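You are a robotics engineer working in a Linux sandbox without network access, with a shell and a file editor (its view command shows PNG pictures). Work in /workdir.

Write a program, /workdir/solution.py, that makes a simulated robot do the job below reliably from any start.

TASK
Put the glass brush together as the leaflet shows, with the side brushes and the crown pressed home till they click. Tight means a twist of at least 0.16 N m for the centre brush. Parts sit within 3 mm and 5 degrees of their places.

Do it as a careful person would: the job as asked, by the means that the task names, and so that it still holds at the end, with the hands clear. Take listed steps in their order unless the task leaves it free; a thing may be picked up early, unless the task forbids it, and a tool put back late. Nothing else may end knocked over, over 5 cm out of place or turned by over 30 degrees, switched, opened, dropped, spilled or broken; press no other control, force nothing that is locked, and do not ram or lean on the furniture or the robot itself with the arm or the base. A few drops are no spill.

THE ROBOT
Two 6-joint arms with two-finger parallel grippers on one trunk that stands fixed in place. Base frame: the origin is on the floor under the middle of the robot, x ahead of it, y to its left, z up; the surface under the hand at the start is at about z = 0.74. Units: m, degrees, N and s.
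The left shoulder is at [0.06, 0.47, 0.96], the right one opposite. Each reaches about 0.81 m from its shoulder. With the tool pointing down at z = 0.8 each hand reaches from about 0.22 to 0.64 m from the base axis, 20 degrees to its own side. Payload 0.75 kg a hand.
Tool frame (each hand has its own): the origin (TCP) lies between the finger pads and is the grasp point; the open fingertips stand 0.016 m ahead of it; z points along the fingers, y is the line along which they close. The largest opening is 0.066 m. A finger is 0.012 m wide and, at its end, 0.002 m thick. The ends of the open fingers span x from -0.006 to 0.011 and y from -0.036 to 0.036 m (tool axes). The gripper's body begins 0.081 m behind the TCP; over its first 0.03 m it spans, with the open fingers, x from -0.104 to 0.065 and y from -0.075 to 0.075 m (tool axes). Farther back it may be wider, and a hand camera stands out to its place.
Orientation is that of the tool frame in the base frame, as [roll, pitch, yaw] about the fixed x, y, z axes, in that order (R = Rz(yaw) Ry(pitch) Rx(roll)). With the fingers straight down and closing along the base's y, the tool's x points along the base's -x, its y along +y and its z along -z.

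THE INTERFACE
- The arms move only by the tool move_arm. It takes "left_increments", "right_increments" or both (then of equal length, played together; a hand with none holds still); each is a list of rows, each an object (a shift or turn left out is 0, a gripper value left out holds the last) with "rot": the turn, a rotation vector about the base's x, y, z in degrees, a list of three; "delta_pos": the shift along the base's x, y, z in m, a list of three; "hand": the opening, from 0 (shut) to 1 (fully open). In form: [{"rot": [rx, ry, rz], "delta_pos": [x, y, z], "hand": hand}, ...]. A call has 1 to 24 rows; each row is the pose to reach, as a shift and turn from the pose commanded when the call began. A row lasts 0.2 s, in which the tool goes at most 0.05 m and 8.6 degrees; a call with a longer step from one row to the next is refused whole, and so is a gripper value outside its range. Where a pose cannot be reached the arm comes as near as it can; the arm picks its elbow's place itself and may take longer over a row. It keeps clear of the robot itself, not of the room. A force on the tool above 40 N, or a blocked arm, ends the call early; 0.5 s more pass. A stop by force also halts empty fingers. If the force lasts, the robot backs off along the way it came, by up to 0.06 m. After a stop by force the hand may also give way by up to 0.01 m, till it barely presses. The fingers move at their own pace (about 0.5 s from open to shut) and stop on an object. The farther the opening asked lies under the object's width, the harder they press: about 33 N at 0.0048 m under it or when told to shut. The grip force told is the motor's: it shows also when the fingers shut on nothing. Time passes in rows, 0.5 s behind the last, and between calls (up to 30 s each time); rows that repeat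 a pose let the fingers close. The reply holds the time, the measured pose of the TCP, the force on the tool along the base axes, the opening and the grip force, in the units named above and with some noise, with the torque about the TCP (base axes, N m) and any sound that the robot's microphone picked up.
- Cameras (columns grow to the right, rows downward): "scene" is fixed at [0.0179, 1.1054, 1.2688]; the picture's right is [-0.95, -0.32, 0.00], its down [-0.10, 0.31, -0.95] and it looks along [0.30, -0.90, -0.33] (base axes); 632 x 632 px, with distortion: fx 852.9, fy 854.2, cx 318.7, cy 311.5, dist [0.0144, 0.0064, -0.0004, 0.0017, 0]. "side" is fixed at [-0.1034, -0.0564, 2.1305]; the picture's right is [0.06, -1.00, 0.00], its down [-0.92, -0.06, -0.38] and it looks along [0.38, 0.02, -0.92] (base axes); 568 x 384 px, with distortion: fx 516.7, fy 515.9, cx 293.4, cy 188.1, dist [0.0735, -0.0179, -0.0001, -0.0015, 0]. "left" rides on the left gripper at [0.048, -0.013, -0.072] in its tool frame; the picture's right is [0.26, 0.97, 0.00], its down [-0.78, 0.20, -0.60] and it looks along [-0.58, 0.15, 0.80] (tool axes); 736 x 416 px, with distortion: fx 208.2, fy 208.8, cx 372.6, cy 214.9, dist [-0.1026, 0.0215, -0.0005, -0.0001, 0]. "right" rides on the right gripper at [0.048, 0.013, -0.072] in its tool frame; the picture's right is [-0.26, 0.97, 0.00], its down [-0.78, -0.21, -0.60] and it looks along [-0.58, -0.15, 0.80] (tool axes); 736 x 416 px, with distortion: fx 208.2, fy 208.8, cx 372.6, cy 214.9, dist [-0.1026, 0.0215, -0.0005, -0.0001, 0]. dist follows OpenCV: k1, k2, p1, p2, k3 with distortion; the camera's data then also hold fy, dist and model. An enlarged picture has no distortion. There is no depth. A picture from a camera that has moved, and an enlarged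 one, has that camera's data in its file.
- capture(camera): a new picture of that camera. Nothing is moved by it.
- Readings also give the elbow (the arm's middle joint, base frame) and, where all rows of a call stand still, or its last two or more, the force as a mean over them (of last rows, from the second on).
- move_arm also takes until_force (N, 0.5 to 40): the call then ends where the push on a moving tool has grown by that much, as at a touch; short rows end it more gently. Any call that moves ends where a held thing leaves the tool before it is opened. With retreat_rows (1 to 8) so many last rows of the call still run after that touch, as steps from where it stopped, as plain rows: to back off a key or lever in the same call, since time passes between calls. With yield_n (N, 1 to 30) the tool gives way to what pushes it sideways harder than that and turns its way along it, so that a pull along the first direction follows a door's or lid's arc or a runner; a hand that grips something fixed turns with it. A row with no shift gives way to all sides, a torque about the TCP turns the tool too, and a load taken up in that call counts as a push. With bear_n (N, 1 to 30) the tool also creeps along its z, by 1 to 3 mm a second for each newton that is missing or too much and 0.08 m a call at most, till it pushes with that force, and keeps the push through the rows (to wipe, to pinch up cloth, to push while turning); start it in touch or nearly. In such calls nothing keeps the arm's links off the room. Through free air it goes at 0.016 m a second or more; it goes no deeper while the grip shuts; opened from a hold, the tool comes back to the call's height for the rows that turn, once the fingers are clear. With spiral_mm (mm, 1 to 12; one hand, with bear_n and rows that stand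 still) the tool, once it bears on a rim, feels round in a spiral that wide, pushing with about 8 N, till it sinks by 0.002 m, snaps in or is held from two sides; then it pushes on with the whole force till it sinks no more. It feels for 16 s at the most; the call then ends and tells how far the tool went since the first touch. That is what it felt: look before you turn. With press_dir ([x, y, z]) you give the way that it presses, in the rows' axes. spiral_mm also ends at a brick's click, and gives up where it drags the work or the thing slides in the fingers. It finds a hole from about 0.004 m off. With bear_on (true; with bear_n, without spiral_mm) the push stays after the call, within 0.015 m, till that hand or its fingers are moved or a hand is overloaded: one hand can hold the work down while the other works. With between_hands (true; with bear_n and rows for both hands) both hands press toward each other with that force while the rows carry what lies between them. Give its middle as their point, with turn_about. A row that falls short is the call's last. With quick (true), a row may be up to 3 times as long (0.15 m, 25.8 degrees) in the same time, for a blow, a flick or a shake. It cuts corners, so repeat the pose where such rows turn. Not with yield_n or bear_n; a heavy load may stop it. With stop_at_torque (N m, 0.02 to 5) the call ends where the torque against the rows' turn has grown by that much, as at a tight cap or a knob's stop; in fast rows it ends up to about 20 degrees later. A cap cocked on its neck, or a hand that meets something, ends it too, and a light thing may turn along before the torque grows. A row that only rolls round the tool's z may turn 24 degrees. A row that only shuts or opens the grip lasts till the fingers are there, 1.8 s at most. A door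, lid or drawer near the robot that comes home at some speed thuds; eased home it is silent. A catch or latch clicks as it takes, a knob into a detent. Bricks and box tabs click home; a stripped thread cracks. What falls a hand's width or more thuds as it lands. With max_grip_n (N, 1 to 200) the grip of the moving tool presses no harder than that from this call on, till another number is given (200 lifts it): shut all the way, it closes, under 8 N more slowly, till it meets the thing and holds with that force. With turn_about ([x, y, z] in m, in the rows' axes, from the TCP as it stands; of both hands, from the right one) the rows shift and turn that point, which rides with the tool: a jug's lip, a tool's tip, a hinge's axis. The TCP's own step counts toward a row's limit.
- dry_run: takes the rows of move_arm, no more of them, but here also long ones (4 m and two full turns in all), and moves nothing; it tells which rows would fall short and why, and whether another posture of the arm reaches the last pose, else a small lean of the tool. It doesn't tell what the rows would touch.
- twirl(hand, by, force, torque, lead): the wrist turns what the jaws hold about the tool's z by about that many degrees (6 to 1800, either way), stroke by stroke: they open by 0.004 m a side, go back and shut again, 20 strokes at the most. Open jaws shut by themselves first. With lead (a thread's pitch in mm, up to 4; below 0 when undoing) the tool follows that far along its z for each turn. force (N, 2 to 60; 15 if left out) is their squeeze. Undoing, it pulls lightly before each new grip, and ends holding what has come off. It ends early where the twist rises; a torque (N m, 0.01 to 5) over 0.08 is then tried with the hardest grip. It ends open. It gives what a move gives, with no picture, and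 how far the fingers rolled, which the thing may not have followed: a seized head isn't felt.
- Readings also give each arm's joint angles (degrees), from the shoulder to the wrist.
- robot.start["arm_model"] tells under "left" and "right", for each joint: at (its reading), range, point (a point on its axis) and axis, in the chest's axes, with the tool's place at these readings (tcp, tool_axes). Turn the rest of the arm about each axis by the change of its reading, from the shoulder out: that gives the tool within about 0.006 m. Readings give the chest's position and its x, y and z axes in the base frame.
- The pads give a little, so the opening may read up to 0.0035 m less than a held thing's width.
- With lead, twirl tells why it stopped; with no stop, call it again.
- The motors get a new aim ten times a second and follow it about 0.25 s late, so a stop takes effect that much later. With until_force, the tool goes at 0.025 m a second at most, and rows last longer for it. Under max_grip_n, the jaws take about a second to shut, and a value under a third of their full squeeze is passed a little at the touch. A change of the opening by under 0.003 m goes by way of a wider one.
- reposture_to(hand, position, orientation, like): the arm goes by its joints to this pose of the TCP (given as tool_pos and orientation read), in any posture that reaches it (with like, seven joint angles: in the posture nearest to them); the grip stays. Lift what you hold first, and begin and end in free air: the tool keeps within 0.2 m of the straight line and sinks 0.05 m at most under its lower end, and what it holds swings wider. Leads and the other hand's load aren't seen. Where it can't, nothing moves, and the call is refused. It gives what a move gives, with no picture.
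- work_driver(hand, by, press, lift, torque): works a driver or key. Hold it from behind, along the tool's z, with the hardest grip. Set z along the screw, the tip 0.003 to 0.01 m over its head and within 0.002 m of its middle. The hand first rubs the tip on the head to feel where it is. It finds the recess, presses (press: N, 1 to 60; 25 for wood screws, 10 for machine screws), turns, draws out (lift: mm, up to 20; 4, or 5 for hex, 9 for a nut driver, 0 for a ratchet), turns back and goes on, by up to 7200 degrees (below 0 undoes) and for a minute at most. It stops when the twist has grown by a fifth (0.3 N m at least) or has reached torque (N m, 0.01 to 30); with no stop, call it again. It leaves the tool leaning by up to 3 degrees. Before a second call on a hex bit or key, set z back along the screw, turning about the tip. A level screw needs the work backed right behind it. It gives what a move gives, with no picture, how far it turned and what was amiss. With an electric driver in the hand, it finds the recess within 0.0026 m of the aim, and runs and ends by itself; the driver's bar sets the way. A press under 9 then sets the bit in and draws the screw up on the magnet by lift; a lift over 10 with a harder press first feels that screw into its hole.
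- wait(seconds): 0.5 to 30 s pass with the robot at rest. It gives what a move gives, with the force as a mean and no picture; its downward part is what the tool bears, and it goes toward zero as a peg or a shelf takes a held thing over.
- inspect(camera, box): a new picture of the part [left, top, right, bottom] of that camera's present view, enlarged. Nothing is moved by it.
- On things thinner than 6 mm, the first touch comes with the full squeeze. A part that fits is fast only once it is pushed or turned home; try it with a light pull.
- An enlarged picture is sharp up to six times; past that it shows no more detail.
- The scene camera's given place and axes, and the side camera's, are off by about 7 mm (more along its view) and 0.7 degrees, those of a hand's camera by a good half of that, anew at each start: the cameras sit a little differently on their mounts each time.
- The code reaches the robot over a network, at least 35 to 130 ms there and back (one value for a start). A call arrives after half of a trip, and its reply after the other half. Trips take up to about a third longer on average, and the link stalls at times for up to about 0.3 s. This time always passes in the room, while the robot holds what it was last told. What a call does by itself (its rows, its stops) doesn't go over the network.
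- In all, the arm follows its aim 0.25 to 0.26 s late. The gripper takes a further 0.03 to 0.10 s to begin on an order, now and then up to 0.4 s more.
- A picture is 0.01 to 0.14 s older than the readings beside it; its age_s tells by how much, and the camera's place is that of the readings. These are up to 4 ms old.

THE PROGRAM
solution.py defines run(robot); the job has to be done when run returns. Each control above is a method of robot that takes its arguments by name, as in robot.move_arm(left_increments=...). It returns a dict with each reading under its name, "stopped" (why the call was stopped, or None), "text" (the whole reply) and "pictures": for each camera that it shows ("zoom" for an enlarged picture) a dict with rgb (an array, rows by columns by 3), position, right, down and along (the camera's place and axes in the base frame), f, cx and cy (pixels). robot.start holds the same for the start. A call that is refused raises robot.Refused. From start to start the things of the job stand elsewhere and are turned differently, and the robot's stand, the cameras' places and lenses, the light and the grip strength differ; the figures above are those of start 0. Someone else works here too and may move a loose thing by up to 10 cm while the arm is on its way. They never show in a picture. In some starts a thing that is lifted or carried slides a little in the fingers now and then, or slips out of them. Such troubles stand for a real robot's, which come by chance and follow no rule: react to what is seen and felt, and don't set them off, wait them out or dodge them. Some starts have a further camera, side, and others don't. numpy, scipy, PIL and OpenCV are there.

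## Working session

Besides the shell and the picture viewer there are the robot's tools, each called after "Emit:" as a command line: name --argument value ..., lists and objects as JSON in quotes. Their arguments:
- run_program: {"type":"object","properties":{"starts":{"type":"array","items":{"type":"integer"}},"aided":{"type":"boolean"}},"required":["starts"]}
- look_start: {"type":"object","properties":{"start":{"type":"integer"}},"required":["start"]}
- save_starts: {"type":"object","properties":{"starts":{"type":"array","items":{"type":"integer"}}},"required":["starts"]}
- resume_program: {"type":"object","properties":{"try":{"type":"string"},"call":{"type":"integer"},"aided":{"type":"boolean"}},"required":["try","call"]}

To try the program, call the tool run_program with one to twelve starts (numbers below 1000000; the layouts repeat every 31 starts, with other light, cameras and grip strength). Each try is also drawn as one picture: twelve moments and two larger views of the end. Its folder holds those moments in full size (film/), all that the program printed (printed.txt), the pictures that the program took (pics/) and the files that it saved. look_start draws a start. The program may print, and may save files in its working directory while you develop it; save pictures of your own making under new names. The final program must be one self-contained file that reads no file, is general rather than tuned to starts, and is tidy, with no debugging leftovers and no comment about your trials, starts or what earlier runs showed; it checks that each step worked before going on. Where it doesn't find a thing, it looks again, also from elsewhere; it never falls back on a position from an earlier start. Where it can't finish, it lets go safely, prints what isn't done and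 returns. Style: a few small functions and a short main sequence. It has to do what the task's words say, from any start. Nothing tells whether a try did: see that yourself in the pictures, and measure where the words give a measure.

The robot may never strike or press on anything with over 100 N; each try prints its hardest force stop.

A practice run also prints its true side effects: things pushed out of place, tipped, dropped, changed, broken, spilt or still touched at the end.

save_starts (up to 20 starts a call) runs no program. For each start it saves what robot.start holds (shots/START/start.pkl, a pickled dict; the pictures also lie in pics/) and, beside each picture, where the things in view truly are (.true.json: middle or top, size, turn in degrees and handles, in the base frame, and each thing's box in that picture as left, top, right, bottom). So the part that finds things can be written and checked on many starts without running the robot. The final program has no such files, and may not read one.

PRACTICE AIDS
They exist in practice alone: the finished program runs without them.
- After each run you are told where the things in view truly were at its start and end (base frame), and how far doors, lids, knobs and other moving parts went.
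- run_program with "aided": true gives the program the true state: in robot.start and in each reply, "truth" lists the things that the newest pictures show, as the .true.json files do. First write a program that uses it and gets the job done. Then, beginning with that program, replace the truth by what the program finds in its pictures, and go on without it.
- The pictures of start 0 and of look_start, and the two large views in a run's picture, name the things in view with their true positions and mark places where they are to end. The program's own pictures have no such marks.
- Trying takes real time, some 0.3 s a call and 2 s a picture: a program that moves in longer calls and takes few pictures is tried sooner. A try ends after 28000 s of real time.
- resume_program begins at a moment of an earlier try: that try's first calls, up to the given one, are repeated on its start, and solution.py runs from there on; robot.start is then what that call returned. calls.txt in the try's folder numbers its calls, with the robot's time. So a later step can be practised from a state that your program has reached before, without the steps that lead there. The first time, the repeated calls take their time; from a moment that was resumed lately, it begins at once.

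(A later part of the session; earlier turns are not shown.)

```bash
cd /workdir && cat src/a_geom.py src/b_vision.py
```

```text
"""Put the glass brush together: centre brush, crown, red and blue side brushes, guide ring.

The arms first calibrate themselves on the brush base. Every part is then found by fitting its
outline to the hand cameras' pictures, taken and carried along a collision-free path, measured
in the hand, set in its place and checked there.
"""
import contextlib
import itertools
import re
from collections import namedtuple

import cv2
import numpy as np
from scipy.optimize import least_squares
from scipy.spatial.distance import cdist
from scipy.spatial.transform import Rotation

MM, DEG = 1e-3, np.pi / 180
TABLE = 0.74
UP = np.array([0.0, 0.0, 1.0])
inv, norm = np.linalg.inv, np.linalg.norm
random = np.random.default_rng(0)


class Trouble(Exception):
    """A step did not work out."""


# ---------------------------------------------------------------- geometry

def unit(v):
    return np.asarray(v, float) / (norm(v, axis=-1, keepdims=True) + 1e-12)


def pose(rotation=np.eye(3), position=(0, 0, 0)):
    T = np.eye(4)
    T[:3, :3], T[:3, 3] = rotation, position
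    return T


def shift(x=0.0, y=0.0, z=0.0):
    return pose(position=(x, y, z))


def turn(axis, angle):
    """Rotations about 'x', 'y' or 'z' by an angle or by an array of angles."""
    i, j = {'x': (1, 2), 'y': (2, 0), 'z': (0, 1)}[axis]
    T = np.zeros(np.shape(angle) + (4, 4)) + np.eye(4)
    T[..., i, i] = T[..., j, j] = np.cos(angle)
    T[..., j, i] = np.sin(angle)
    T[..., i, j] = -np.sin(angle)
    return T


def twist(x):
    return pose(Rotation.from_rotvec(x[3:]).as_matrix(), x[:3])


def untwist(T):
    return np.r_[T[:3, 3], Rotation.from_matrix(T[:3, :3]).as_rotvec()]


def apply(T, points):
    moved = np.atleast_2d(points) @ np.swapaxes(T[..., :3, :3], -1, -2) + T[..., None, :3, 3]
    return moved[..., 0, :] if np.ndim(points) == 1 else moved


def along(T, z):
    """The point at height z on the axis of a pose."""
    return T[..., :3, 3] + z * T[..., :3, 2]


def levelled(T):
    """The nearest pose that stands flat on the table."""
    return shift(*T[:2, 3], TABLE) @ turn('z', np.arctan2(T[1, 0], T[0, 0]))


def nearest(poses, T):
    return poses[norm(poses - T, axis=(1, 2)).argmin()]


# ---------------------------------------------------------------- the parts' shapes

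def solid(colour, z0, z1, r0, r1=None, xy=(0, 0), bore=0, rough=0.1):
    """A cone or tube along z, given in mm; rough is how ragged its outline is."""
    return colour, np.array([*xy, z0, z1, r0, r0 if r1 is None else r1, bore, rough]) * MM


def side_brush(colour):
    return [solid(colour, 0, 1.5, 4.3, 5.8), solid(colour, 1.5, 16, 5.8), solid(colour, 16, 21, 11.3),
            solid(colour, 21, 26, 11.3, 6), solid(colour, 26, 120, 6), solid(colour, 33, 110, 22.5, rough=0.7),
            solid(colour, 120, 138, 9), solid(colour, 138, 153, 4.5), solid(colour, 153, 158, 4.5, 2)]


SOCKETS = [(58 * np.cos(a), 58 * np.sin(a)) for a in np.arange(4) * np.pi / 2]
SOCKET_COLOURS = ['red', 'blue', 'red', 'blue']
SHAPES = {
    'base': [solid('black', 10.5, 19.2, 85), solid('black', 19.2, 22.6, 85, 75)]
    + [solid(colour, 22.6, 40, 13, xy=xy) for colour, xy in zip(SOCKET_COLOURS, SOCKETS)],
    'centre brush': [solid('grey', 0, 20, 12), solid('grey', 20, 140, 8), solid('green', 37, 128.5, 26.4, rough=0.7),
                     solid('grey', 140, 162, 14.5, rough=0.5), solid('grey', 162, 174, 4.8)],
    'crown': [solid('yellow', 0, 14, 15), solid('yellow', 14, 19.5, 15, 13),
              solid('yellow', 19.5, 31.5, 12, 19, rough=0.7), solid('yellow', 31.5, 37, 19, 8, rough=0.7)],
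    'red brush': side_brush('red'),
    'blue brush': side_brush('blue'),
    'guide ring': [solid('orange', 0, 12, 63, bore=53)]
    + [solid('orange', 0, 12, 10.2, xy=xy, bore=5) for xy in SOCKETS],
}

# The leaflet's order: the part, its seat on the base, how far above it the part engages, and if it clicks.
Step = namedtuple('Step', 'name seat entry clicks')
SCREWED_HOME, PITCH = 30.3 * MM, 1.5 * MM
TIGHT = 0.37  # N m as read: the twist that is asked, the wrist's friction and a margin
STEPS = [Step('centre brush', np.array([0, 0, 35]) * MM, 11 * MM, False),
         Step('crown', np.array([0, 0, 192.3]) * MM, 12 * MM, True),
         *[Step(f'{SOCKET_COLOURS[k]} brush', np.array([*SOCKETS[k], 24]) * MM, 16 * MM, True) for k in (0, 2, 1, 3)],
         Step('guide ring', np.array([0, 0, 162]) * MM, 20 * MM, False)]


# ---------------------------------------------------------------- pictures

TINTS = {'red': (.94, -.57, -.57), 'blue': (-.77, -.37, .94), 'green': (-.67, .94, -.47), 'yellow': (.5, .5, -1),
         'orange': (1, 0, -1), 'black': (-.33, -.33, -.33), 'grey': (.33, .33, .33)}
HUES = {'red': (-20, 13), 'orange': (13, 38), 'yellow': (38, 72), 'green': (85, 165), 'blue': (198, 255)}


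class View:
    """A picture with its camera: told is the pose as read, pose the calibrated one."""

    def __init__(self, picture):
        axes = np.array([picture['right'], picture['down'], picture['along']]).T
        self.told = self.pose = pose(Rotation.from_matrix(axes).as_matrix(), picture['position'])
        self.focal = np.array([picture['f'], picture.get('fy', picture['f'])])
        self.centre = np.array([picture['cx'], picture['cy']], float)
        self.lens = picture.get('dist', (0, 0))[:2]
        image = cv2.GaussianBlur(picture['rgb'].astype(np.float32), (0, 0), 0.8)
        pixels = image.reshape(-1, 3)[::7]
        grey = pixels[(pixels.max(1) < 240) & (pixels.min(1) > 40) & (pixels.min(1) > 0.7 * pixels.max(1))]
        if len(grey) > 100:
            image *= np.median(grey.mean(1, keepdims=True) / grey, axis=0)
        self.image, self.size = image, np.array(image.shape[1::-1])
        self.cover = np.full(image.shape[:2], 9, np.float32)

    def stretch(self, x):
        r2 = (x ** 2).sum(-1, keepdims=True)
        return 1 + self.lens[0] * r2 + self.lens[1] * r2 ** 2

    def pixels(self, points):
        X = (points - self.pose[:3, 3]) @ self.pose[:3, :3]
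        x = np.clip(X[..., :2] / np.maximum(X[..., 2:], 1e-4), -5, 5)
        return x * self.stretch(x) * self.focal + self.centre

    def rays(self, pixels):
        x = bent = (np.asarray(pixels, float) - self.centre) / self.focal
        for _ in range(20):
            x = bent / self.stretch(x)
        return np.concatenate([x, np.ones_like(x[..., :1])], -1) @ self.pose[:3, :3].T

    def on_level(self, pixels, z):
        rays = self.rays(pixels)
        return self.pose[:3, 3] + rays * (z - self.pose[2, 3]) / np.minimum(rays[..., 2:], -1e-3)

    def lookup(self, mask, pixels):
        u = np.clip(np.rint(pixels), 0, self.size - 1).astype(int)
        return mask[u[..., 1], u[..., 0]]

    def depth(self, points):
        return (points - self.pose[:3, 3]) @ self.pose[:3, 2]

    def project(self, points):
        """The pixels of points, and which of them lie in the picture and are not covered."""
        pixels, depth = self.pixels(points), self.depth(points)
        inside = ((pixels > 2) & (pixels < self.size - 3)).all(-1)
        return pixels, inside & (depth > 0) & (depth < self.lookup(self.cover, pixels))

    def hide(self, groups):
        """Marks what groups of balls (x, y, z, radius) cover, and from what depth on."""
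        corners = np.array(list(itertools.product((-0.75, 0.75), repeat=3))) @ self.pose[:3, :3].T
        hulls = [(balls[:, None, :3] + (balls[:, None, 3:] + 1 * MM) * corners).reshape(-1, 3) for balls in groups]
        hulls = [hull[self.depth(hull) > 8 * MM] for hull in hulls]
        for hull in sorted(filter(len, hulls), key=lambda hull: -self.depth(hull).min()):
            border = cv2.convexHull(np.clip(self.pixels(hull), -9e3, 9e3).astype(np.int32))
            cv2.fillConvexPoly(self.cover, border, float(self.depth(hull).min()) - 2 * MM)

    def mask(self, colour):
        hue, saturation, value = cv2.split(cv2.cvtColor(self.image, cv2.COLOR_RGB2HSV))
        hue = (hue + 20) % 360 - 20
        return (saturation > 0.4) & (saturation * value > 9) & (hue >= HUES[colour][0]) & (hue < HUES[colour][1])


def first_hit(size, eye, rays):
    """How far along each ray a solid is met (infinite where it is missed)."""
    x, y, z0, z1, r0, r1, bore, _ = size
    dz = np.where(abs(rays[:, 2]) < 1e-9, 1e-9, rays[:, 2])
    t0, t1 = np.sort([(z0 - eye[2]) / dz, (z1 - eye[2]) / dz], axis=0)
    t0, slope, o = np.maximum(t0, 0), (r1 - r0) / (z1 - z0), eye[:2] - (x, y)
    r_eye = r0 + slope * (eye[2] - z0)
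    a = (rays[:, :2] ** 2).sum(1) - (slope * dz) ** 2
    b, c = rays[:, :2] @ o - r_eye * slope * dz, o @ o - r_eye ** 2
    wall = (-b - np.sqrt(np.maximum(b * b - a * c, 0))) / np.where(abs(a) < 1e-12, 1e-12, a)
    wall = np.where((b * b > a * c) & (wall >= t0) & (wall <= t1), wall, np.inf)
    t = np.where(a * t0 ** 2 + 2 * b * t0 + c <= 0, t0, wall)
    through = np.maximum(norm(o + rays[:, :2] * t0[:, None], axis=1), norm(o + rays[:, :2] * t1[:, None], axis=1))
    return np.where((t1 > 0) & (through >= bore), t, np.inf)


def edges(size, eye, step=2 * MM):
    """Points on a solid's rims and flanks as seen from the eye, with their tangents."""
    x, y, z0, z1, r0, r1, bore, _ = size
    for z, r in [(z0, r0), (z1, r1)] + [(z0, bore), (z1, bore)] * bool(bore):
        a = np.linspace(0, 2 * np.pi, int(np.clip(2 * np.pi * r / step, 16, 120)), endpoint=False)
        yield np.c_[x + r * np.cos(a), y + r * np.sin(a), z + 0 * a, -np.sin(a), np.cos(a), 0 * a]
    o = eye[:2] - (x, y)
    cosine = (r0 + (r1 - r0) / (z1 - z0) * (eye[2] - z0)) / (norm(o) + 1e-9)
    for side in (-1, 1) * bool(abs(cosine) < 1):
        a = np.arctan2(o[1], o[0]) + side * np.arccos(cosine)
        foot, head = (np.array([x + r * np.cos(a), y + r * np.sin(a), z]) for r, z in [(r0, z0), (r1, z1)])
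        n = max(2, int((z1 - z0) / step))
        yield np.c_[foot + (np.arange(n)[:, None] + 0.5) / n * (head - foot), np.tile(head - foot, (n, 1))]


def outline(shape, eye):
    """Where a shape's colours end as seen from the eye: points, outward normals and their solids."""
    found = [np.vstack(list(edges(size, eye))) for _, size in shape]
    owner = np.repeat(np.arange(len(shape)), [len(f) for f in found])
    points, tangents = np.hsplit(np.vstack(found), 2)
    normals = unit(np.cross(tangents, points - eye))
    depth = np.array([[first_hit(size, eye, points + side * 0.4 * MM * normals - eye) for _, size in shape]
                      + [np.full(len(points), 9.0)] for side in (-1, 1)])
    flip = depth[1].argmin(0) == owner
    inner, outer = np.where(flip, depth[::-1], depth)
    colours = np.array([colour for colour, _ in shape] + [''])
    keep = (inner.argmin(0) == owner) & (colours[outer.argmin(0)] != colours[owner]) & (outer.min(0) > 0.99)
    return points[keep], np.where(flip[:, None], -normals, normals)[keep], owner[keep]


def match_outline(view, shape, T, reach, others):
    """Seeks the picture's edge beside each outline point: rows of gradient, offset, spread, weight."""
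    points, normals, owner = outline(shape, apply(inv(T), view.pose[:3, 3]))
    world = apply(T, points)
    pixels, seen = view.project(world)
    for other in others:
        eye, targets = apply(inv(other.pose), view.pose[:3, 3]), apply(inv(other.pose), world)
        for _, size in other.shape:
            seen &= first_hit(size, eye, targets - eye) > 0.995
    if not seen.any():
        return np.zeros((0, 9))
    points, normals, owner, world, pixels = (a[seen] for a in (points, normals, owner, world, pixels))
    across = (view.pixels(apply(T, points + 0.1 * MM * normals)) - pixels) / (0.1 * MM)
    scale, rough = norm(across, axis=1), np.array([size[7] for _, size in shape])[owner]
    span = np.maximum(reach + 2 * rough, 3 / scale)
    steps = np.linspace(-1.5, 1.5, 61)
    line = (pixels[:, None] + steps[:, None] * (across * span[:, None])[:, None]).astype(np.float32)
    rgb = cv2.remap(view.image, line[..., 0], line[..., 1], cv2.INTER_LINEAR, borderMode=cv2.BORDER_REPLICATE)
    colours = np.array([colour for colour, _ in shape])[owner]
    tint = np.einsum('ijk,ik->ij', rgb, np.array([TINTS[c] for c in colours]))
    light = rgb.mean(2)
    by_hue = np.isin(colours, list(HUES)) & ((rough > 0.6 * MM) | (reach > 2 * MM))
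    tint = tint / (np.where(by_hue[:, None], light, light.mean(1, keepdims=True)) + 40)
    kernel = -steps[20:41] * np.exp(-0.5 * (steps[20:41] / 0.2) ** 2)
    drop = np.lib.stride_tricks.sliding_window_view(tint, 21, axis=1) @ (2 * kernel / abs(kernel).sum())
    drop[colours == 'grey'] = abs(drop[colours == 'grey'])
    k = np.clip((drop * np.exp(-0.5 * steps[10:51] ** 2)).argmax(1), 1, 39)
    before, peak, after = (drop[np.arange(len(k)), k + i] for i in (-1, 0, 1))
    fine = np.clip(0.5 * (before - after) / np.minimum(before - 2 * peak + after, -1e-9), -1, 1)
    offset = (steps[10 + k] + 0.05 * fine) * span
    weight = np.clip(peak / 0.08 - 0.4, 0, 1) * view.project(apply(T, points + normals * offset[:, None]))[1]
    return np.c_[normals, np.cross(points, normals), offset, np.hypot(rough, 0.4 / scale), weight]


class Fit:
    """A shape's pose fitted to pictures; slack says how freely it may leave the guess (mm, degrees)."""

    def __init__(self, views, shape, guess, slack, reach=6, others=()):
        self.pose, prior = guess, np.diag(1 / (np.array(slack) * np.repeat([MM, DEG], 3)) ** 2)
        for span in np.r_[np.geomspace(reach, 1, int(2 + 2 * np.log2(reach))), 0.6, 0.6] * MM:
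            rows = np.vstack([match_outline(view, shape, self.pose, span, others) for view in views])
            J, (offset, spread, weight), x = rows[:, :6], rows[:, 6:].T, np.zeros(6)
            spread = np.maximum(spread, span / 5)
            for _ in range(5):
                agree = weight / (1 + ((J @ x - offset) / (2.5 * spread)) ** 2) ** 2
                information = J.T @ (J * (agree / spread ** 2)[:, None]) / 4 + prior
                pull = J.T @ (agree * offset / spread ** 2) / 4 - prior @ untwist(inv(guess) @ self.pose)
                x = np.linalg.solve(information, pull)
            self.pose = self.pose @ twist(x)
        self.count, self.support, self.score = len(agree), agree.sum(), agree.sum() / max(len(agree), 20)
        self.merit = self.score * self.support


def best_fit(views, shape, guesses, others=(), reach=8):
    """The best fit from pairs of guess and slack, and then from nudged ones, till one is good."""
    fits = []
    for k in range(len(guesses) + 4):
        if k < len(guesses):
            guess, slack = guesses[k]
        else:
            guess, slack = guesses[np.argmax([fit.merit for fit in fits[:len(guesses)]])]
            guess = guess @ twist(random.normal(0, 1, 6) * slack * np.repeat([MM, DEG], 3))
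        fits.append(Fit(views, shape, guess, slack, reach, others))
        best = max(fits, key=lambda fit: fit.merit)
        if best.score > 0.52 and k + 1 >= min(2, len(guesses)):
            break
    return best


def socket_blobs(view):
    for colour in ('red', 'blue'):
        _, _, stats, middles = cv2.connectedComponentsWithStats(view.mask(colour).astype(np.uint8))
        for area, pixel in zip(stats[1:, 4], middles[1:]):
            place = view.on_level(pixel, TABLE + 34 * MM)
            if 12 * MM < np.sqrt(area) * view.depth(place) / view.focal[0] < 45 * MM:
                yield colour, complex(*place[:2]), pixel


def find_base(view):
    """Fits the base to one picture by its red and blue sockets; the camera's pose may be rough."""
    blobs, best = list(socket_blobs(view)), None
    for (one, a, _), (other, b, _), side in itertools.product(blobs, blobs, (1, -1)):
        if (one, other) != ('red', 'blue') or not 60 * MM < abs(b - a) < 105 * MM:
            continue
        spoke = (b - a) / complex(-1, side)
        places = [a - spoke + spoke * 1j ** k for k in range(4)]
        pairs = [(np.r_[SOCKETS[k], 33] * MM, pixel) for k in range(4) for colour, place, pixel in blobs
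                 if colour == SOCKET_COLOURS[k] and abs(place - places[k]) < 16 * MM]
        if len(pairs) < 3:
            continue
        points, pixels = map(np.array, zip(*pairs))
        guess = shift((a - spoke).real, (a - spoke).imag, TABLE) @ turn('z', np.angle(spoke))
        x = least_squares(lambda x: np.r_[(view.pixels(apply(guess @ twist(x), points)) - pixels).ravel(),
                                          30 * x[3:5]], np.zeros(6)).x
        fit = Fit([view], SHAPES['base'], guess @ twist(x), (30, 30, 30, 8, 8, 20))
        if fit.score > (best.score if best else 0.45) and fit.support > 80:
            best = fit
        if best and best.score > 0.6:
            break
    return best
```

```bash
cd /workdir && cat src/c_arm.py src/d_cell.py
```

```text
# ---------------------------------------------------------------- the arms

UPPER_ARM, FOREARM, HAND = np.array([0.06, 0.3]), 0.3, 0.1997
LIMITS = np.array([[-120, -85, 24, -160, 14, -165], [120, 64, 160, 160, 118, 165]]) * DEG
SHOULDER = np.array([0, 1, 0, 0, 0, 0])
OPEN = 66 * MM


def chain(q):
    """The shoulder's, the elbow's and the tool's frames at joint angles q, from the shoulder."""
    shoulder = turn('z', q[..., 0]) @ turn('y', q[..., 1])
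    elbow = shoulder @ shift(UPPER_ARM[0], 0, UPPER_ARM[1]) @ turn('y', q[..., 2])
    wrist = elbow @ shift(z=FOREARM) @ turn('z', q[..., 3]) @ turn('y', q[..., 4]) @ turn('z', q[..., 5])
    return shoulder, elbow, wrist @ shift(z=HAND)


def joints(T):
    """The joint angles for tool poses given from the shoulder, with elbow up and wrist bent forward."""
    x, y, z = np.moveaxis(along(T, -HAND), -1, 0)
    upper, crank = norm(UPPER_ARM), np.arctan2(*UPPER_ARM)
    bend = np.arccos(np.clip((x * x + y * y + z * z - upper ** 2 - FOREARM ** 2) / (2 * upper * FOREARM), -1, 1))
    lift = np.arctan2(np.hypot(x, y), z) - np.arctan2(FOREARM * np.sin(bend), upper + FOREARM * np.cos(bend))
    R = turn('y', -lift - bend) @ turn('z', -np.arctan2(y, x)) @ T
    return np.stack([np.arctan2(y, x), lift - crank, bend + crank, np.arctan2(R[..., 1, 2], R[..., 0, 2]),
                     np.arccos(np.clip(R[..., 2, 2], -1, 1)), np.arctan2(R[..., 2, 1], -R[..., 2, 0])], -1)


def leeway(q):
    """How far the joints are from their nearest limit."""
    return np.minimum(q - LIMITS[0], LIMITS[1] - q).min(-1)


def lead(q, lean):
    """How far the command must lead the joints against their friction and their sag."""
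    reach = norm(along(chain(q)[2], -0.12)[:2])
    friction = np.array([0.12, 2.1 * reach, 0.25, 0.08, 0.08, 0.08])
    return (lean * friction - np.array([0, 3.25 * reach, 0.55, 0, 0, 0])) * DEG


def finger_balls(gap):
    """Balls (x, y, z, radius) that cover the two fingers, in the tool's frame."""
    balls = []
    for side, z in itertools.product((-1, 1), (14.5, 8, 1, -7, -16, -26, -37, -49, -63)):
        k = min((16 - z) / 63, 1)
        r = 1.3 + 9 * k
        y = side * (gap / MM / 2 + 5 * k + r)
        balls += [(x, y, z, r) for x in np.linspace(r - 4 - 26 * k, 8 + 19 * k - r, 3)]
    return np.array(balls) * MM


def finger_pieces(balls):
    """The fingers' balls, which come first, in groups that span one piece of a finger each."""
    return [finger[k:k + 6] for finger in np.split(balls[:54], 2) for k in range(0, 24, 3)]


PALM_BALLS = np.array([(x, y, -88, 17) for x in (-13, 13) for y in range(-60, 61, 20)]
                      + [(58, -8, -81, 19), (58, 8, -81, 19), (35, 0, -90, 16), (-48, 0, -112, 25), (-88, 0, -117, 32),
                         (0, -22, -120, 30), (0, 22, -120, 30), (0, 0, -160, 38), (0, 0, -200, 40)]) * MM


class Arm:
    """One arm: its calibrated kinematics, its state and its plain motions."""

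    def __init__(self, robot, side, reading):
        self.robot, self.side, self.reading = robot, side, reading
        self.shoulder = shift(*np.round(robot.start['chest position'], 3)) @ shift(0.06, 0.47 if side == 'left' else -0.47)
        self.camera = View(robot.start['pictures'][side])
        self.told_eye = inv(self.told_tool) @ self.camera.told
        self.adjust(np.zeros(18))
        self.gap, self.clicked = OPEN, False
        self.camera.hide(finger_pieces(np.column_stack(self.balls(self.q))))
        self.held = self.grasp = self.width = self.mounts = None
        self.aim = self.q + lead(self.q, 0)

    def adjust(self, errors):
        """Takes on the errors of the joints' zeros, of the arm's mount and of the camera's mount."""
        self.zeros = errors[:6]
        self.mount, self.eye = self.shoulder @ twist(errors[6:12]), self.told_eye @ twist(errors[12:])

    def read(self, name):
        return np.array(self.reading[f'{self.side}_{name}'])

    @property
    def told_tool(self):
        return pose(Rotation.from_euler('xyz', self.read('orientation') * DEG).as_matrix(), self.read('tool_pos'))

    @property
    def q(self):
        return joints(inv(self.shoulder) @ self.told_tool)

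    def tool(self, q=None):
        return self.mount @ chain((self.q if q is None else q) + self.zeros)[2]

    def solve(self, T):
        return joints(inv(self.mount) @ T) - self.zeros

    def camera_pose(self, told):
        return self.tool(joints(inv(self.shoulder) @ told @ inv(self.told_eye))) @ self.eye

    def balls(self, q, gap=None, load=None):
        """Balls that cover the arm, its hand and a load: their middles at joint angles q, and radii."""
        shoulder, elbow, tool = (self.mount @ T for T in chain(q + self.zeros))
        groups = [(tool, finger_balls(self.gap if gap is None else gap)), (tool, PALM_BALLS),
                  (elbow, np.array([(0, 0, z, 0.04) for z in np.linspace(0, 0.25, 6)])),
                  (shoulder, np.array([(0, 0, z, 0.05) for z in np.linspace(0.2, 0.3, 3)]))]
        groups += [(tool, load)] * (load is not None)
        return np.concatenate([apply(T, b[:, :3]) for T, b in groups], -2), np.concatenate([b[:, 3] for _, b in groups])

    def call(self, control, **options):
        self.reading.update(getattr(self.robot, control)(**options))
        TRACE(self, control, options)
        self.clicked |= bool(re.search('heard:.*(snap|click)', self.reading['text']))
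        if self.held:
            self.held.pose = self.tool() @ self.grasp

    def command(self, aims, rest=0, **options):
        """Plays commanded joint angles as rows, in as many calls as it takes; tells why it stopped."""
        dense = [self.aim]
        for aim in aims:
            start, a, b = dense[-1], chain(dense[-1])[2], chain(aim)[2]
            step = untwist(inv(a) @ b)
            dense += list(np.linspace(start, aim, 2 + int(max(norm(step[:3]) / 0.045, norm(step[3:]) / (8.2 * DEG))))[1:])
        dense = dense[1:] + dense[-1:] * rest
        for k in range(0, len(dense), 24):
            start = chain(self.aim)[2]
            rows = [dict(delta_pos=(T - start)[:3, 3].tolist(), rot=(untwist(T @ inv(start))[3:] / DEG).tolist(),
                         hand=self.gap / OPEN) for T in chain(np.array(dense[k:k + 24]))[2]]
            self.aim = dense[k:k + 24][-1]
            self.call('move_arm', **{f'{self.side}_increments': rows}, **options)
            if self.reading['stopped']:
                self.forget()
                return self.reading['stopped']

    def forget(self):
        """Takes the command to be where the arm stands, as it is after a stop."""
        self.aim = self.q

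    def drive(self, path, learn=0.7, bear=False, **stops):
        """Takes the joints along a path, leading each against its friction; tells if an asked stop came.

        With bear the shoulder also leans on the tool with a few newtons, and keeps doing so.
        """
        aims, lean = [], bear * SHOULDER
        for last, q in zip([self.q, *path], path):
            lean = np.clip(lean + (q - last) / (0.08 * DEG), -1, 1)
            aims.append(q + lead(q, lean + bear * SHOULDER))
        stopped = self.command(aims + aims[-1:] * 2 + [aims[-1] if bear else path[-1] + lead(path[-1], 0)], **stops)
        if stopped and not stops:
            raise Trouble(f'the {self.side} arm was stopped: {stopped}')
        if not stopped:
            self.aim = self.aim + learn * (abs(lean) > 0.9) * np.clip(self.q - path[-1], -DEG, DEG)
        return stopped

    def glide(self, goal, tries=1, pace=12 * MM, learn=0.7):
        """Takes the tool straight to a pose and corrects it there."""
        for k in range(tries):
            start = self.tool()
            way = untwist(inv(start) @ goal)
            size = max(norm(way[:3]), 0.15 * norm(way[3:]))
            if k and size < 1 * MM:
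                break
            steps = np.linspace(0, 1, 2 + int(size / pace))[1:]
            self.drive(self.solve(np.array([start @ twist(s * way) for s in steps])), learn)

    def holds(self):
        return self.read('width') > max(0.5 * self.width, 4 * MM)

    def ease(self):
        """Stops pressing on whatever the tool touches."""
        self.command([self.q + lead(self.q, 0)], rest=1)

    def grip(self, gap):
        """Sets the fingers' opening and returns the opening that they came to."""
        self.gap = min(gap, OPEN)
        self.command([self.aim], rest=2)
        return float(self.read('width'))


# ---------------------------------------------------------------- the room, paths and looks

LEAN = 30 * DEG
LOW, HIGH = TABLE + 0.015, TABLE + 0.2


class Thing:
    def __init__(self, name, place, shape=None):
        self.name, self.shape, self.pose = name, shape or SHAPES[name], place
        self.length = max(size[3] for _, size in self.shape)
        self.radius = max(norm(size[:2]) + size[4:6].max() for _, size in self.shape)

    def joined(self, part, seat):
        """This thing with a part on it at a seat (x, y, z)."""
        offset = np.r_[seat, seat[2], 0, 0, 0, 0]
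        return Thing(self.name, self.pose, self.shape + [(colour, size + offset) for colour, size in part.shape])

    def middle(self):
        return along(self.pose, self.length / 2)

    def balls(self):
        """Small balls on the thing's skin, in its own frame."""
        rings = [(x, y, z, max(r0, r1)) for _, (x, y, z0, z1, r0, r1, _, _) in self.shape
                 for z in np.linspace(z0, z1, 2 + int((z1 - z0) / 0.03))]
        return np.array([(x + r * np.cos(a), y + r * np.sin(a), z, 0) for x, y, z, r in rings
                         for a in np.linspace(0, 2 * np.pi, 2 + int(r / 0.003), endpoint=False)])

    def marks(self, near=None):
        """A few points of the thing's skin in the room, if wished only those near a point."""
        points = apply(self.pose, self.balls()[:, :3])
        if near is not None:
            points = points[norm(points - near, axis=1) < 0.12]
        return points[np.linspace(0, len(points) - 1, 12).astype(int)]

    def distance(self, points, place=None, colour=None):
        """How far points lie from the thing (roughly, where they are far from it)."""
        local = apply(inv(self.pose if place is None else place), points)
        far = np.maximum(norm(local[..., :2], axis=-1) - self.radius, abs(local[..., 2] - self.length / 2) - self.length / 2)
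        near = far < 0.08
        sizes = np.array([size for own, size in self.shape if colour in (None, own)])
        p, (x, y, z0, z1, r0, r1, bore, _) = local[near][:, None], sizes.T
        r = np.hypot(p[..., 0] - x, p[..., 1] - y)
        radial = np.maximum(r - np.maximum(r0, r1), np.where(bore > 0, bore - r, -1))
        axial = np.maximum(z0 - p[..., 2], p[..., 2] - z1)
        inside = np.minimum(np.maximum(radial, axial), 0)
        far[near] = (np.hypot(np.maximum(radial, 0), np.maximum(axial, 0)) + inside).min(-1)
        return far


def bounds(points):
    middle = (points.min(0) + points.max(0)) / 2
    return middle, norm(points - middle, axis=1).max()


def between(a, b, step=5 * DEG):
    """Evenly spaced joint angles from a (left out) to b."""
    d = abs(b - a)
    return np.linspace(a, b, 2 + int(max(d[:3].sum() * 1.2, norm(d)) / step))[1:]


def frames(forward, side):
    """Rotations whose z points forward and whose y lies towards the side."""
    x = unit(np.cross(side, forward))
    T = np.zeros(x.shape[:-1] + (4, 4)) + np.eye(4)
    T[..., :3, 0], T[..., :3, 1], T[..., :3, 2] = x, np.cross(unit(forward), x), unit(forward)
    return T


class Cell:
    """The two arms and all that is known of the things around them."""

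    def __init__(self, robot):
        self.robot, self.reading = robot, dict(robot.start)
        self.arms = [Arm(robot, side, self.reading) for side in ('left', 'right')]
        self.parts = [Thing(step.name, None) for step in STEPS]
        self.base, self.loose, self.floor = None, [], HIGH
        self.leaflet, self.leaflet_width = shift(0.5, 0, TABLE), 2.0

    @property
    def things(self):
        return [self.base] * bool(self.base) + self.loose

    def beside(self, thing):
        return [other for other in self.things if other is not thing]

    def other(self, arm):
        return self.arms[arm is self.arms[0]]

    def load(self, arm):
        if arm.held:
            balls = arm.held.balls()
            return np.c_[apply(arm.grasp, balls[:, :3]), balls[:, 3]]

    def from_leaflet(self, points):
        back, across, up = np.moveaxis(apply(inv(self.leaflet), points), -1, 0)
        return np.max([up * np.sin(LEAN) - back * np.cos(LEAN), abs(across) - self.leaflet_width / 2, up - 0.27], axis=0)

    def room(self, points, floor):
        """How far points lie from the table, the side walls, the robot's stand and the leaflet."""
        x, y, z = np.moveaxis(points, -1, 0)
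        stand = np.minimum(np.maximum(x - 0.2, z - 0.85), np.maximum(np.hypot(x - 0.06, abs(y) - 0.47) - 0.09, z - 0.98))
        return np.min([z - floor, 0.66 - abs(y), stand, self.from_leaflet(points)], axis=0)

    def clearance(self, arm, q, gap=None, load=None, ignore=None, floor=None):
        """How near the arm and its load come to things and to the room, at each of these joint angles."""
        points, radii = arm.balls(q, gap, load)
        free = self.room(points, floor or self.floor)
        for thing in self.things:
            if thing not in (ignore, arm.held):
                free = np.minimum(free, thing.distance(points))
        return (free - radii).min(-1)

    def apart(self, arm, q, load=None):
        """How near the arm and its load come to the other arm as that stands now."""
        points, radii = arm.balls(q, None, load)
        theirs, sizes = self.other(arm).balls(self.other(arm).q)
        free = np.ones(points.shape[:-1])
        near = ((points > theirs.min(0) - 0.17) & (points < theirs.max(0) + 0.17)).all(-1)
        free[near] = (cdist(points[near], theirs) - sizes).min(-1, initial=1)
        return (free - radii).min(-1)

    def freedom(self, arm, q):
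        load = self.load(arm)
        return np.minimum(self.clearance(arm, q, load=load), self.apart(arm, q, load) - 10 * MM)

    def path(self, arm, goal, margin=25 * MM):
        """A free way for the joints, straight or by way of postures in between."""
        start = arm.q
        ends = self.freedom(arm, np.array([start, goal])) - 2 * MM

        def free(a, b):
            way = between(a, b, 3 * DEG)
            gone = [norm(way - end, axis=1) for end in (start, goal)]
            need = np.minimum(margin, np.minimum(ends[0] + 0.03 * gone[0], ends[1] + 0.03 * gone[1]))
            return all((self.freedom(arm, way[k]) > need[k]).all() for k in np.s_[2::4, :])

        if free(start, goal):
            return between(start, goal)
        mix = random.uniform(0, 1, (400, 1)).round() * 0.8 + random.uniform(0, 0.2, (400, 6))
        mix[::2] = random.uniform(0, 1, (200, 1))
        vias = start + mix * (goal - start) + random.normal(0, 1, (400, 6)) * random.uniform(0.05, 0.7, (400, 1))
        vias = vias[leeway(vias) > 0]
        vias = vias[self.freedom(arm, vias) > margin]
        trees = [[], []]
        for via in vias[np.argsort(norm(vias - start, axis=1) + norm(vias - goal, axis=1))][:120]:
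            for k, end in enumerate((start, goal)):
                if free(end, via):
                    trees[k].append(via)
                    for link in trees[1 - k][::-1][:4]:
                        if free(via, link):
                            corners = [start] + [via, link][::1 - 2 * k] + [goal]
                            return np.vstack([between(a, b) for a, b in zip(corners, corners[1:])])
        raise Trouble(f'no free way for the {arm.side} arm')

    def travel(self, arm, goal):
        way = np.vstack([arm.q, self.path(arm, goal)])
        slowness = np.clip(40 * MM / np.maximum(self.freedom(arm, way), 1 * MM), 1, 3).round().astype(int)
        steps = [np.linspace(a, b, 1 + max(m, n))[1:] for a, b, m, n in zip(way, way[1:], slowness, slowness[1:])]
        arm.drive(np.vstack(steps))

    def staging(self, arm, T):
        """The freest pose near a tool pose from which a straight way leads to it."""
        offsets = np.r_[[0 * UP], unit(random.normal(0, 1, (60, 3)) + UP) * random.uniform(0.02, 0.07, (60, 1))]
        q = arm.solve(np.array([[shift(*s * offset) @ T for offset in offsets] for s in (0.15, 0.35, 0.65, 1)]))
        free = self.freedom(arm, q)
        usable = (leeway(q) > min(3 * DEG, leeway(q[0, 0]))).all(0) & (free > free[0, 0] - 1 * MM).all(0)
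        merit = np.minimum(free[-1], 35 * MM) - 0.05 * norm(offsets, axis=1)
        return shift(*offsets[np.argmax(np.where(usable, merit, -1))]) @ T

    def approach(self, arm, T):
        self.travel(arm, arm.solve(self.staging(arm, T)))
        arm.glide(T)

    def park(self, arm):
        goal = np.array([np.sign(arm.shoulder[1, 3]) * -15, -25, 105, 0, 85, 0]) * DEG
        if norm(arm.q - goal) > 5 * DEG:
            self.withdraw(arm)
            self.travel(arm, goal)

    def withdraw(self, arm):
        if self.freedom(arm, arm.q) < 25 * MM:
            arm.glide(self.staging(arm, arm.tool()))

    def viewpoints(self, arm, target, distance, count=3000):
        """Free postures in which the hand's camera looks past the fingers at a point."""
        forward = unit(random.normal(0, 1, (count, 3)) - 0.6 * UP)
        T = frames(forward, random.normal(0, 1, (count, 3))) @ turn('y', 5 * DEG)
        T[:, :3, 3] = target - forward * random.uniform(*distance, (count, 1)) - T[:, :3, :3] @ arm.eye[:3, 3]
        q = arm.solve(T)
        q = q[(leeway(q) > 3 * DEG) & (forward[:, 2] < 0)][:400]
        q = q[(self.freedom(arm, q) > 30 * MM) & (self.apart(arm, q) > 60 * MM)]
        if not len(q):
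            raise Trouble(f'the {arm.side} hand finds no place to look from')
        return q

    def best_view(self, arm, thing, points, earlier):
        """The posture that shows most of some points at a thing, from another side than the earlier views."""
        middle, radius = bounds(points)
        q = self.viewpoints(arm, middle, (0.13 + 0.8 * radius, 0.25 + 0.8 * radius), 8000)
        eyes = arm.tool(q) @ arm.eye
        arm.camera.pose = np.eye(4)
        seen = arm.camera.project(apply(inv(eyes), points))[1]
        sight = points + np.linspace(0.08, 0.6, 8)[:, None, None, None] * (eyes[:, None, :3, 3] - points)
        for other in self.things:
            seen &= (other is thing) | (other.distance(sight).min(0) > 2 * MM)
        middles, radii = self.other(arm).balls(self.other(arm).q)
        seen &= (cdist(sight.reshape(-1, 3), middles[::2]) > 1.2 * radii[::2]).all(1).reshape(8, len(q), -1).all(0)
        rays = eyes[:, :3, 3] - middle
        alike = [abs(unit(rays) @ unit(view.pose[:3, 3] - middle)) for view in earlier]
        alike.append(abs(unit(rays) @ thing.pose[:3, 2]) * (1 if thing.length > thing.radius else 0.8))
        effort = 0.08 * norm(q - arm.q, axis=1) + 2 * norm(rays, axis=1)
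        return q[np.argmax(2 * seen.mean(1) - np.max(alike, 0) ** 3 - effort)]

    def look(self, arm, thing, also=()):
        """Two enlarged pictures of a thing, and of further points, from different sides."""
        points, views = np.vstack([thing.marks(), *also]), []
        for _ in range(2):
            self.travel(arm, self.best_view(arm, thing, points, views))
            views.append(self.snap(arm, points))
        return views

    def snap(self, arm, points=None):
        """A picture from the hand's camera, enlarged around some points if they are given."""
        if points is None:
            picture = self.robot.capture(camera=arm.side)['pictures'][arm.side]
        else:
            arm.camera.pose = arm.tool() @ arm.eye
            corners = arm.camera.pixels(np.repeat(points, 30, 0) + 0.04 * unit(random.normal(0, 1, (30 * len(points), 3))))
            low = np.clip(corners.min(0), 0, arm.camera.size - 60)
            high = np.clip(corners.max(0), low + 60, arm.camera.size)
            picture = self.robot.inspect(camera=arm.side, box=[int(v) for v in (*low, *high)])['pictures']['zoom']
        view = View(picture)
        view.arm, view.pose = arm, arm.camera_pose(view.told)
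        ours, theirs = (np.column_stack(each.balls(each.q)) for each in (arm, self.other(arm)))
        view.hide(finger_pieces(ours) + finger_pieces(theirs) + list(theirs[54:, None]))
        return view
```

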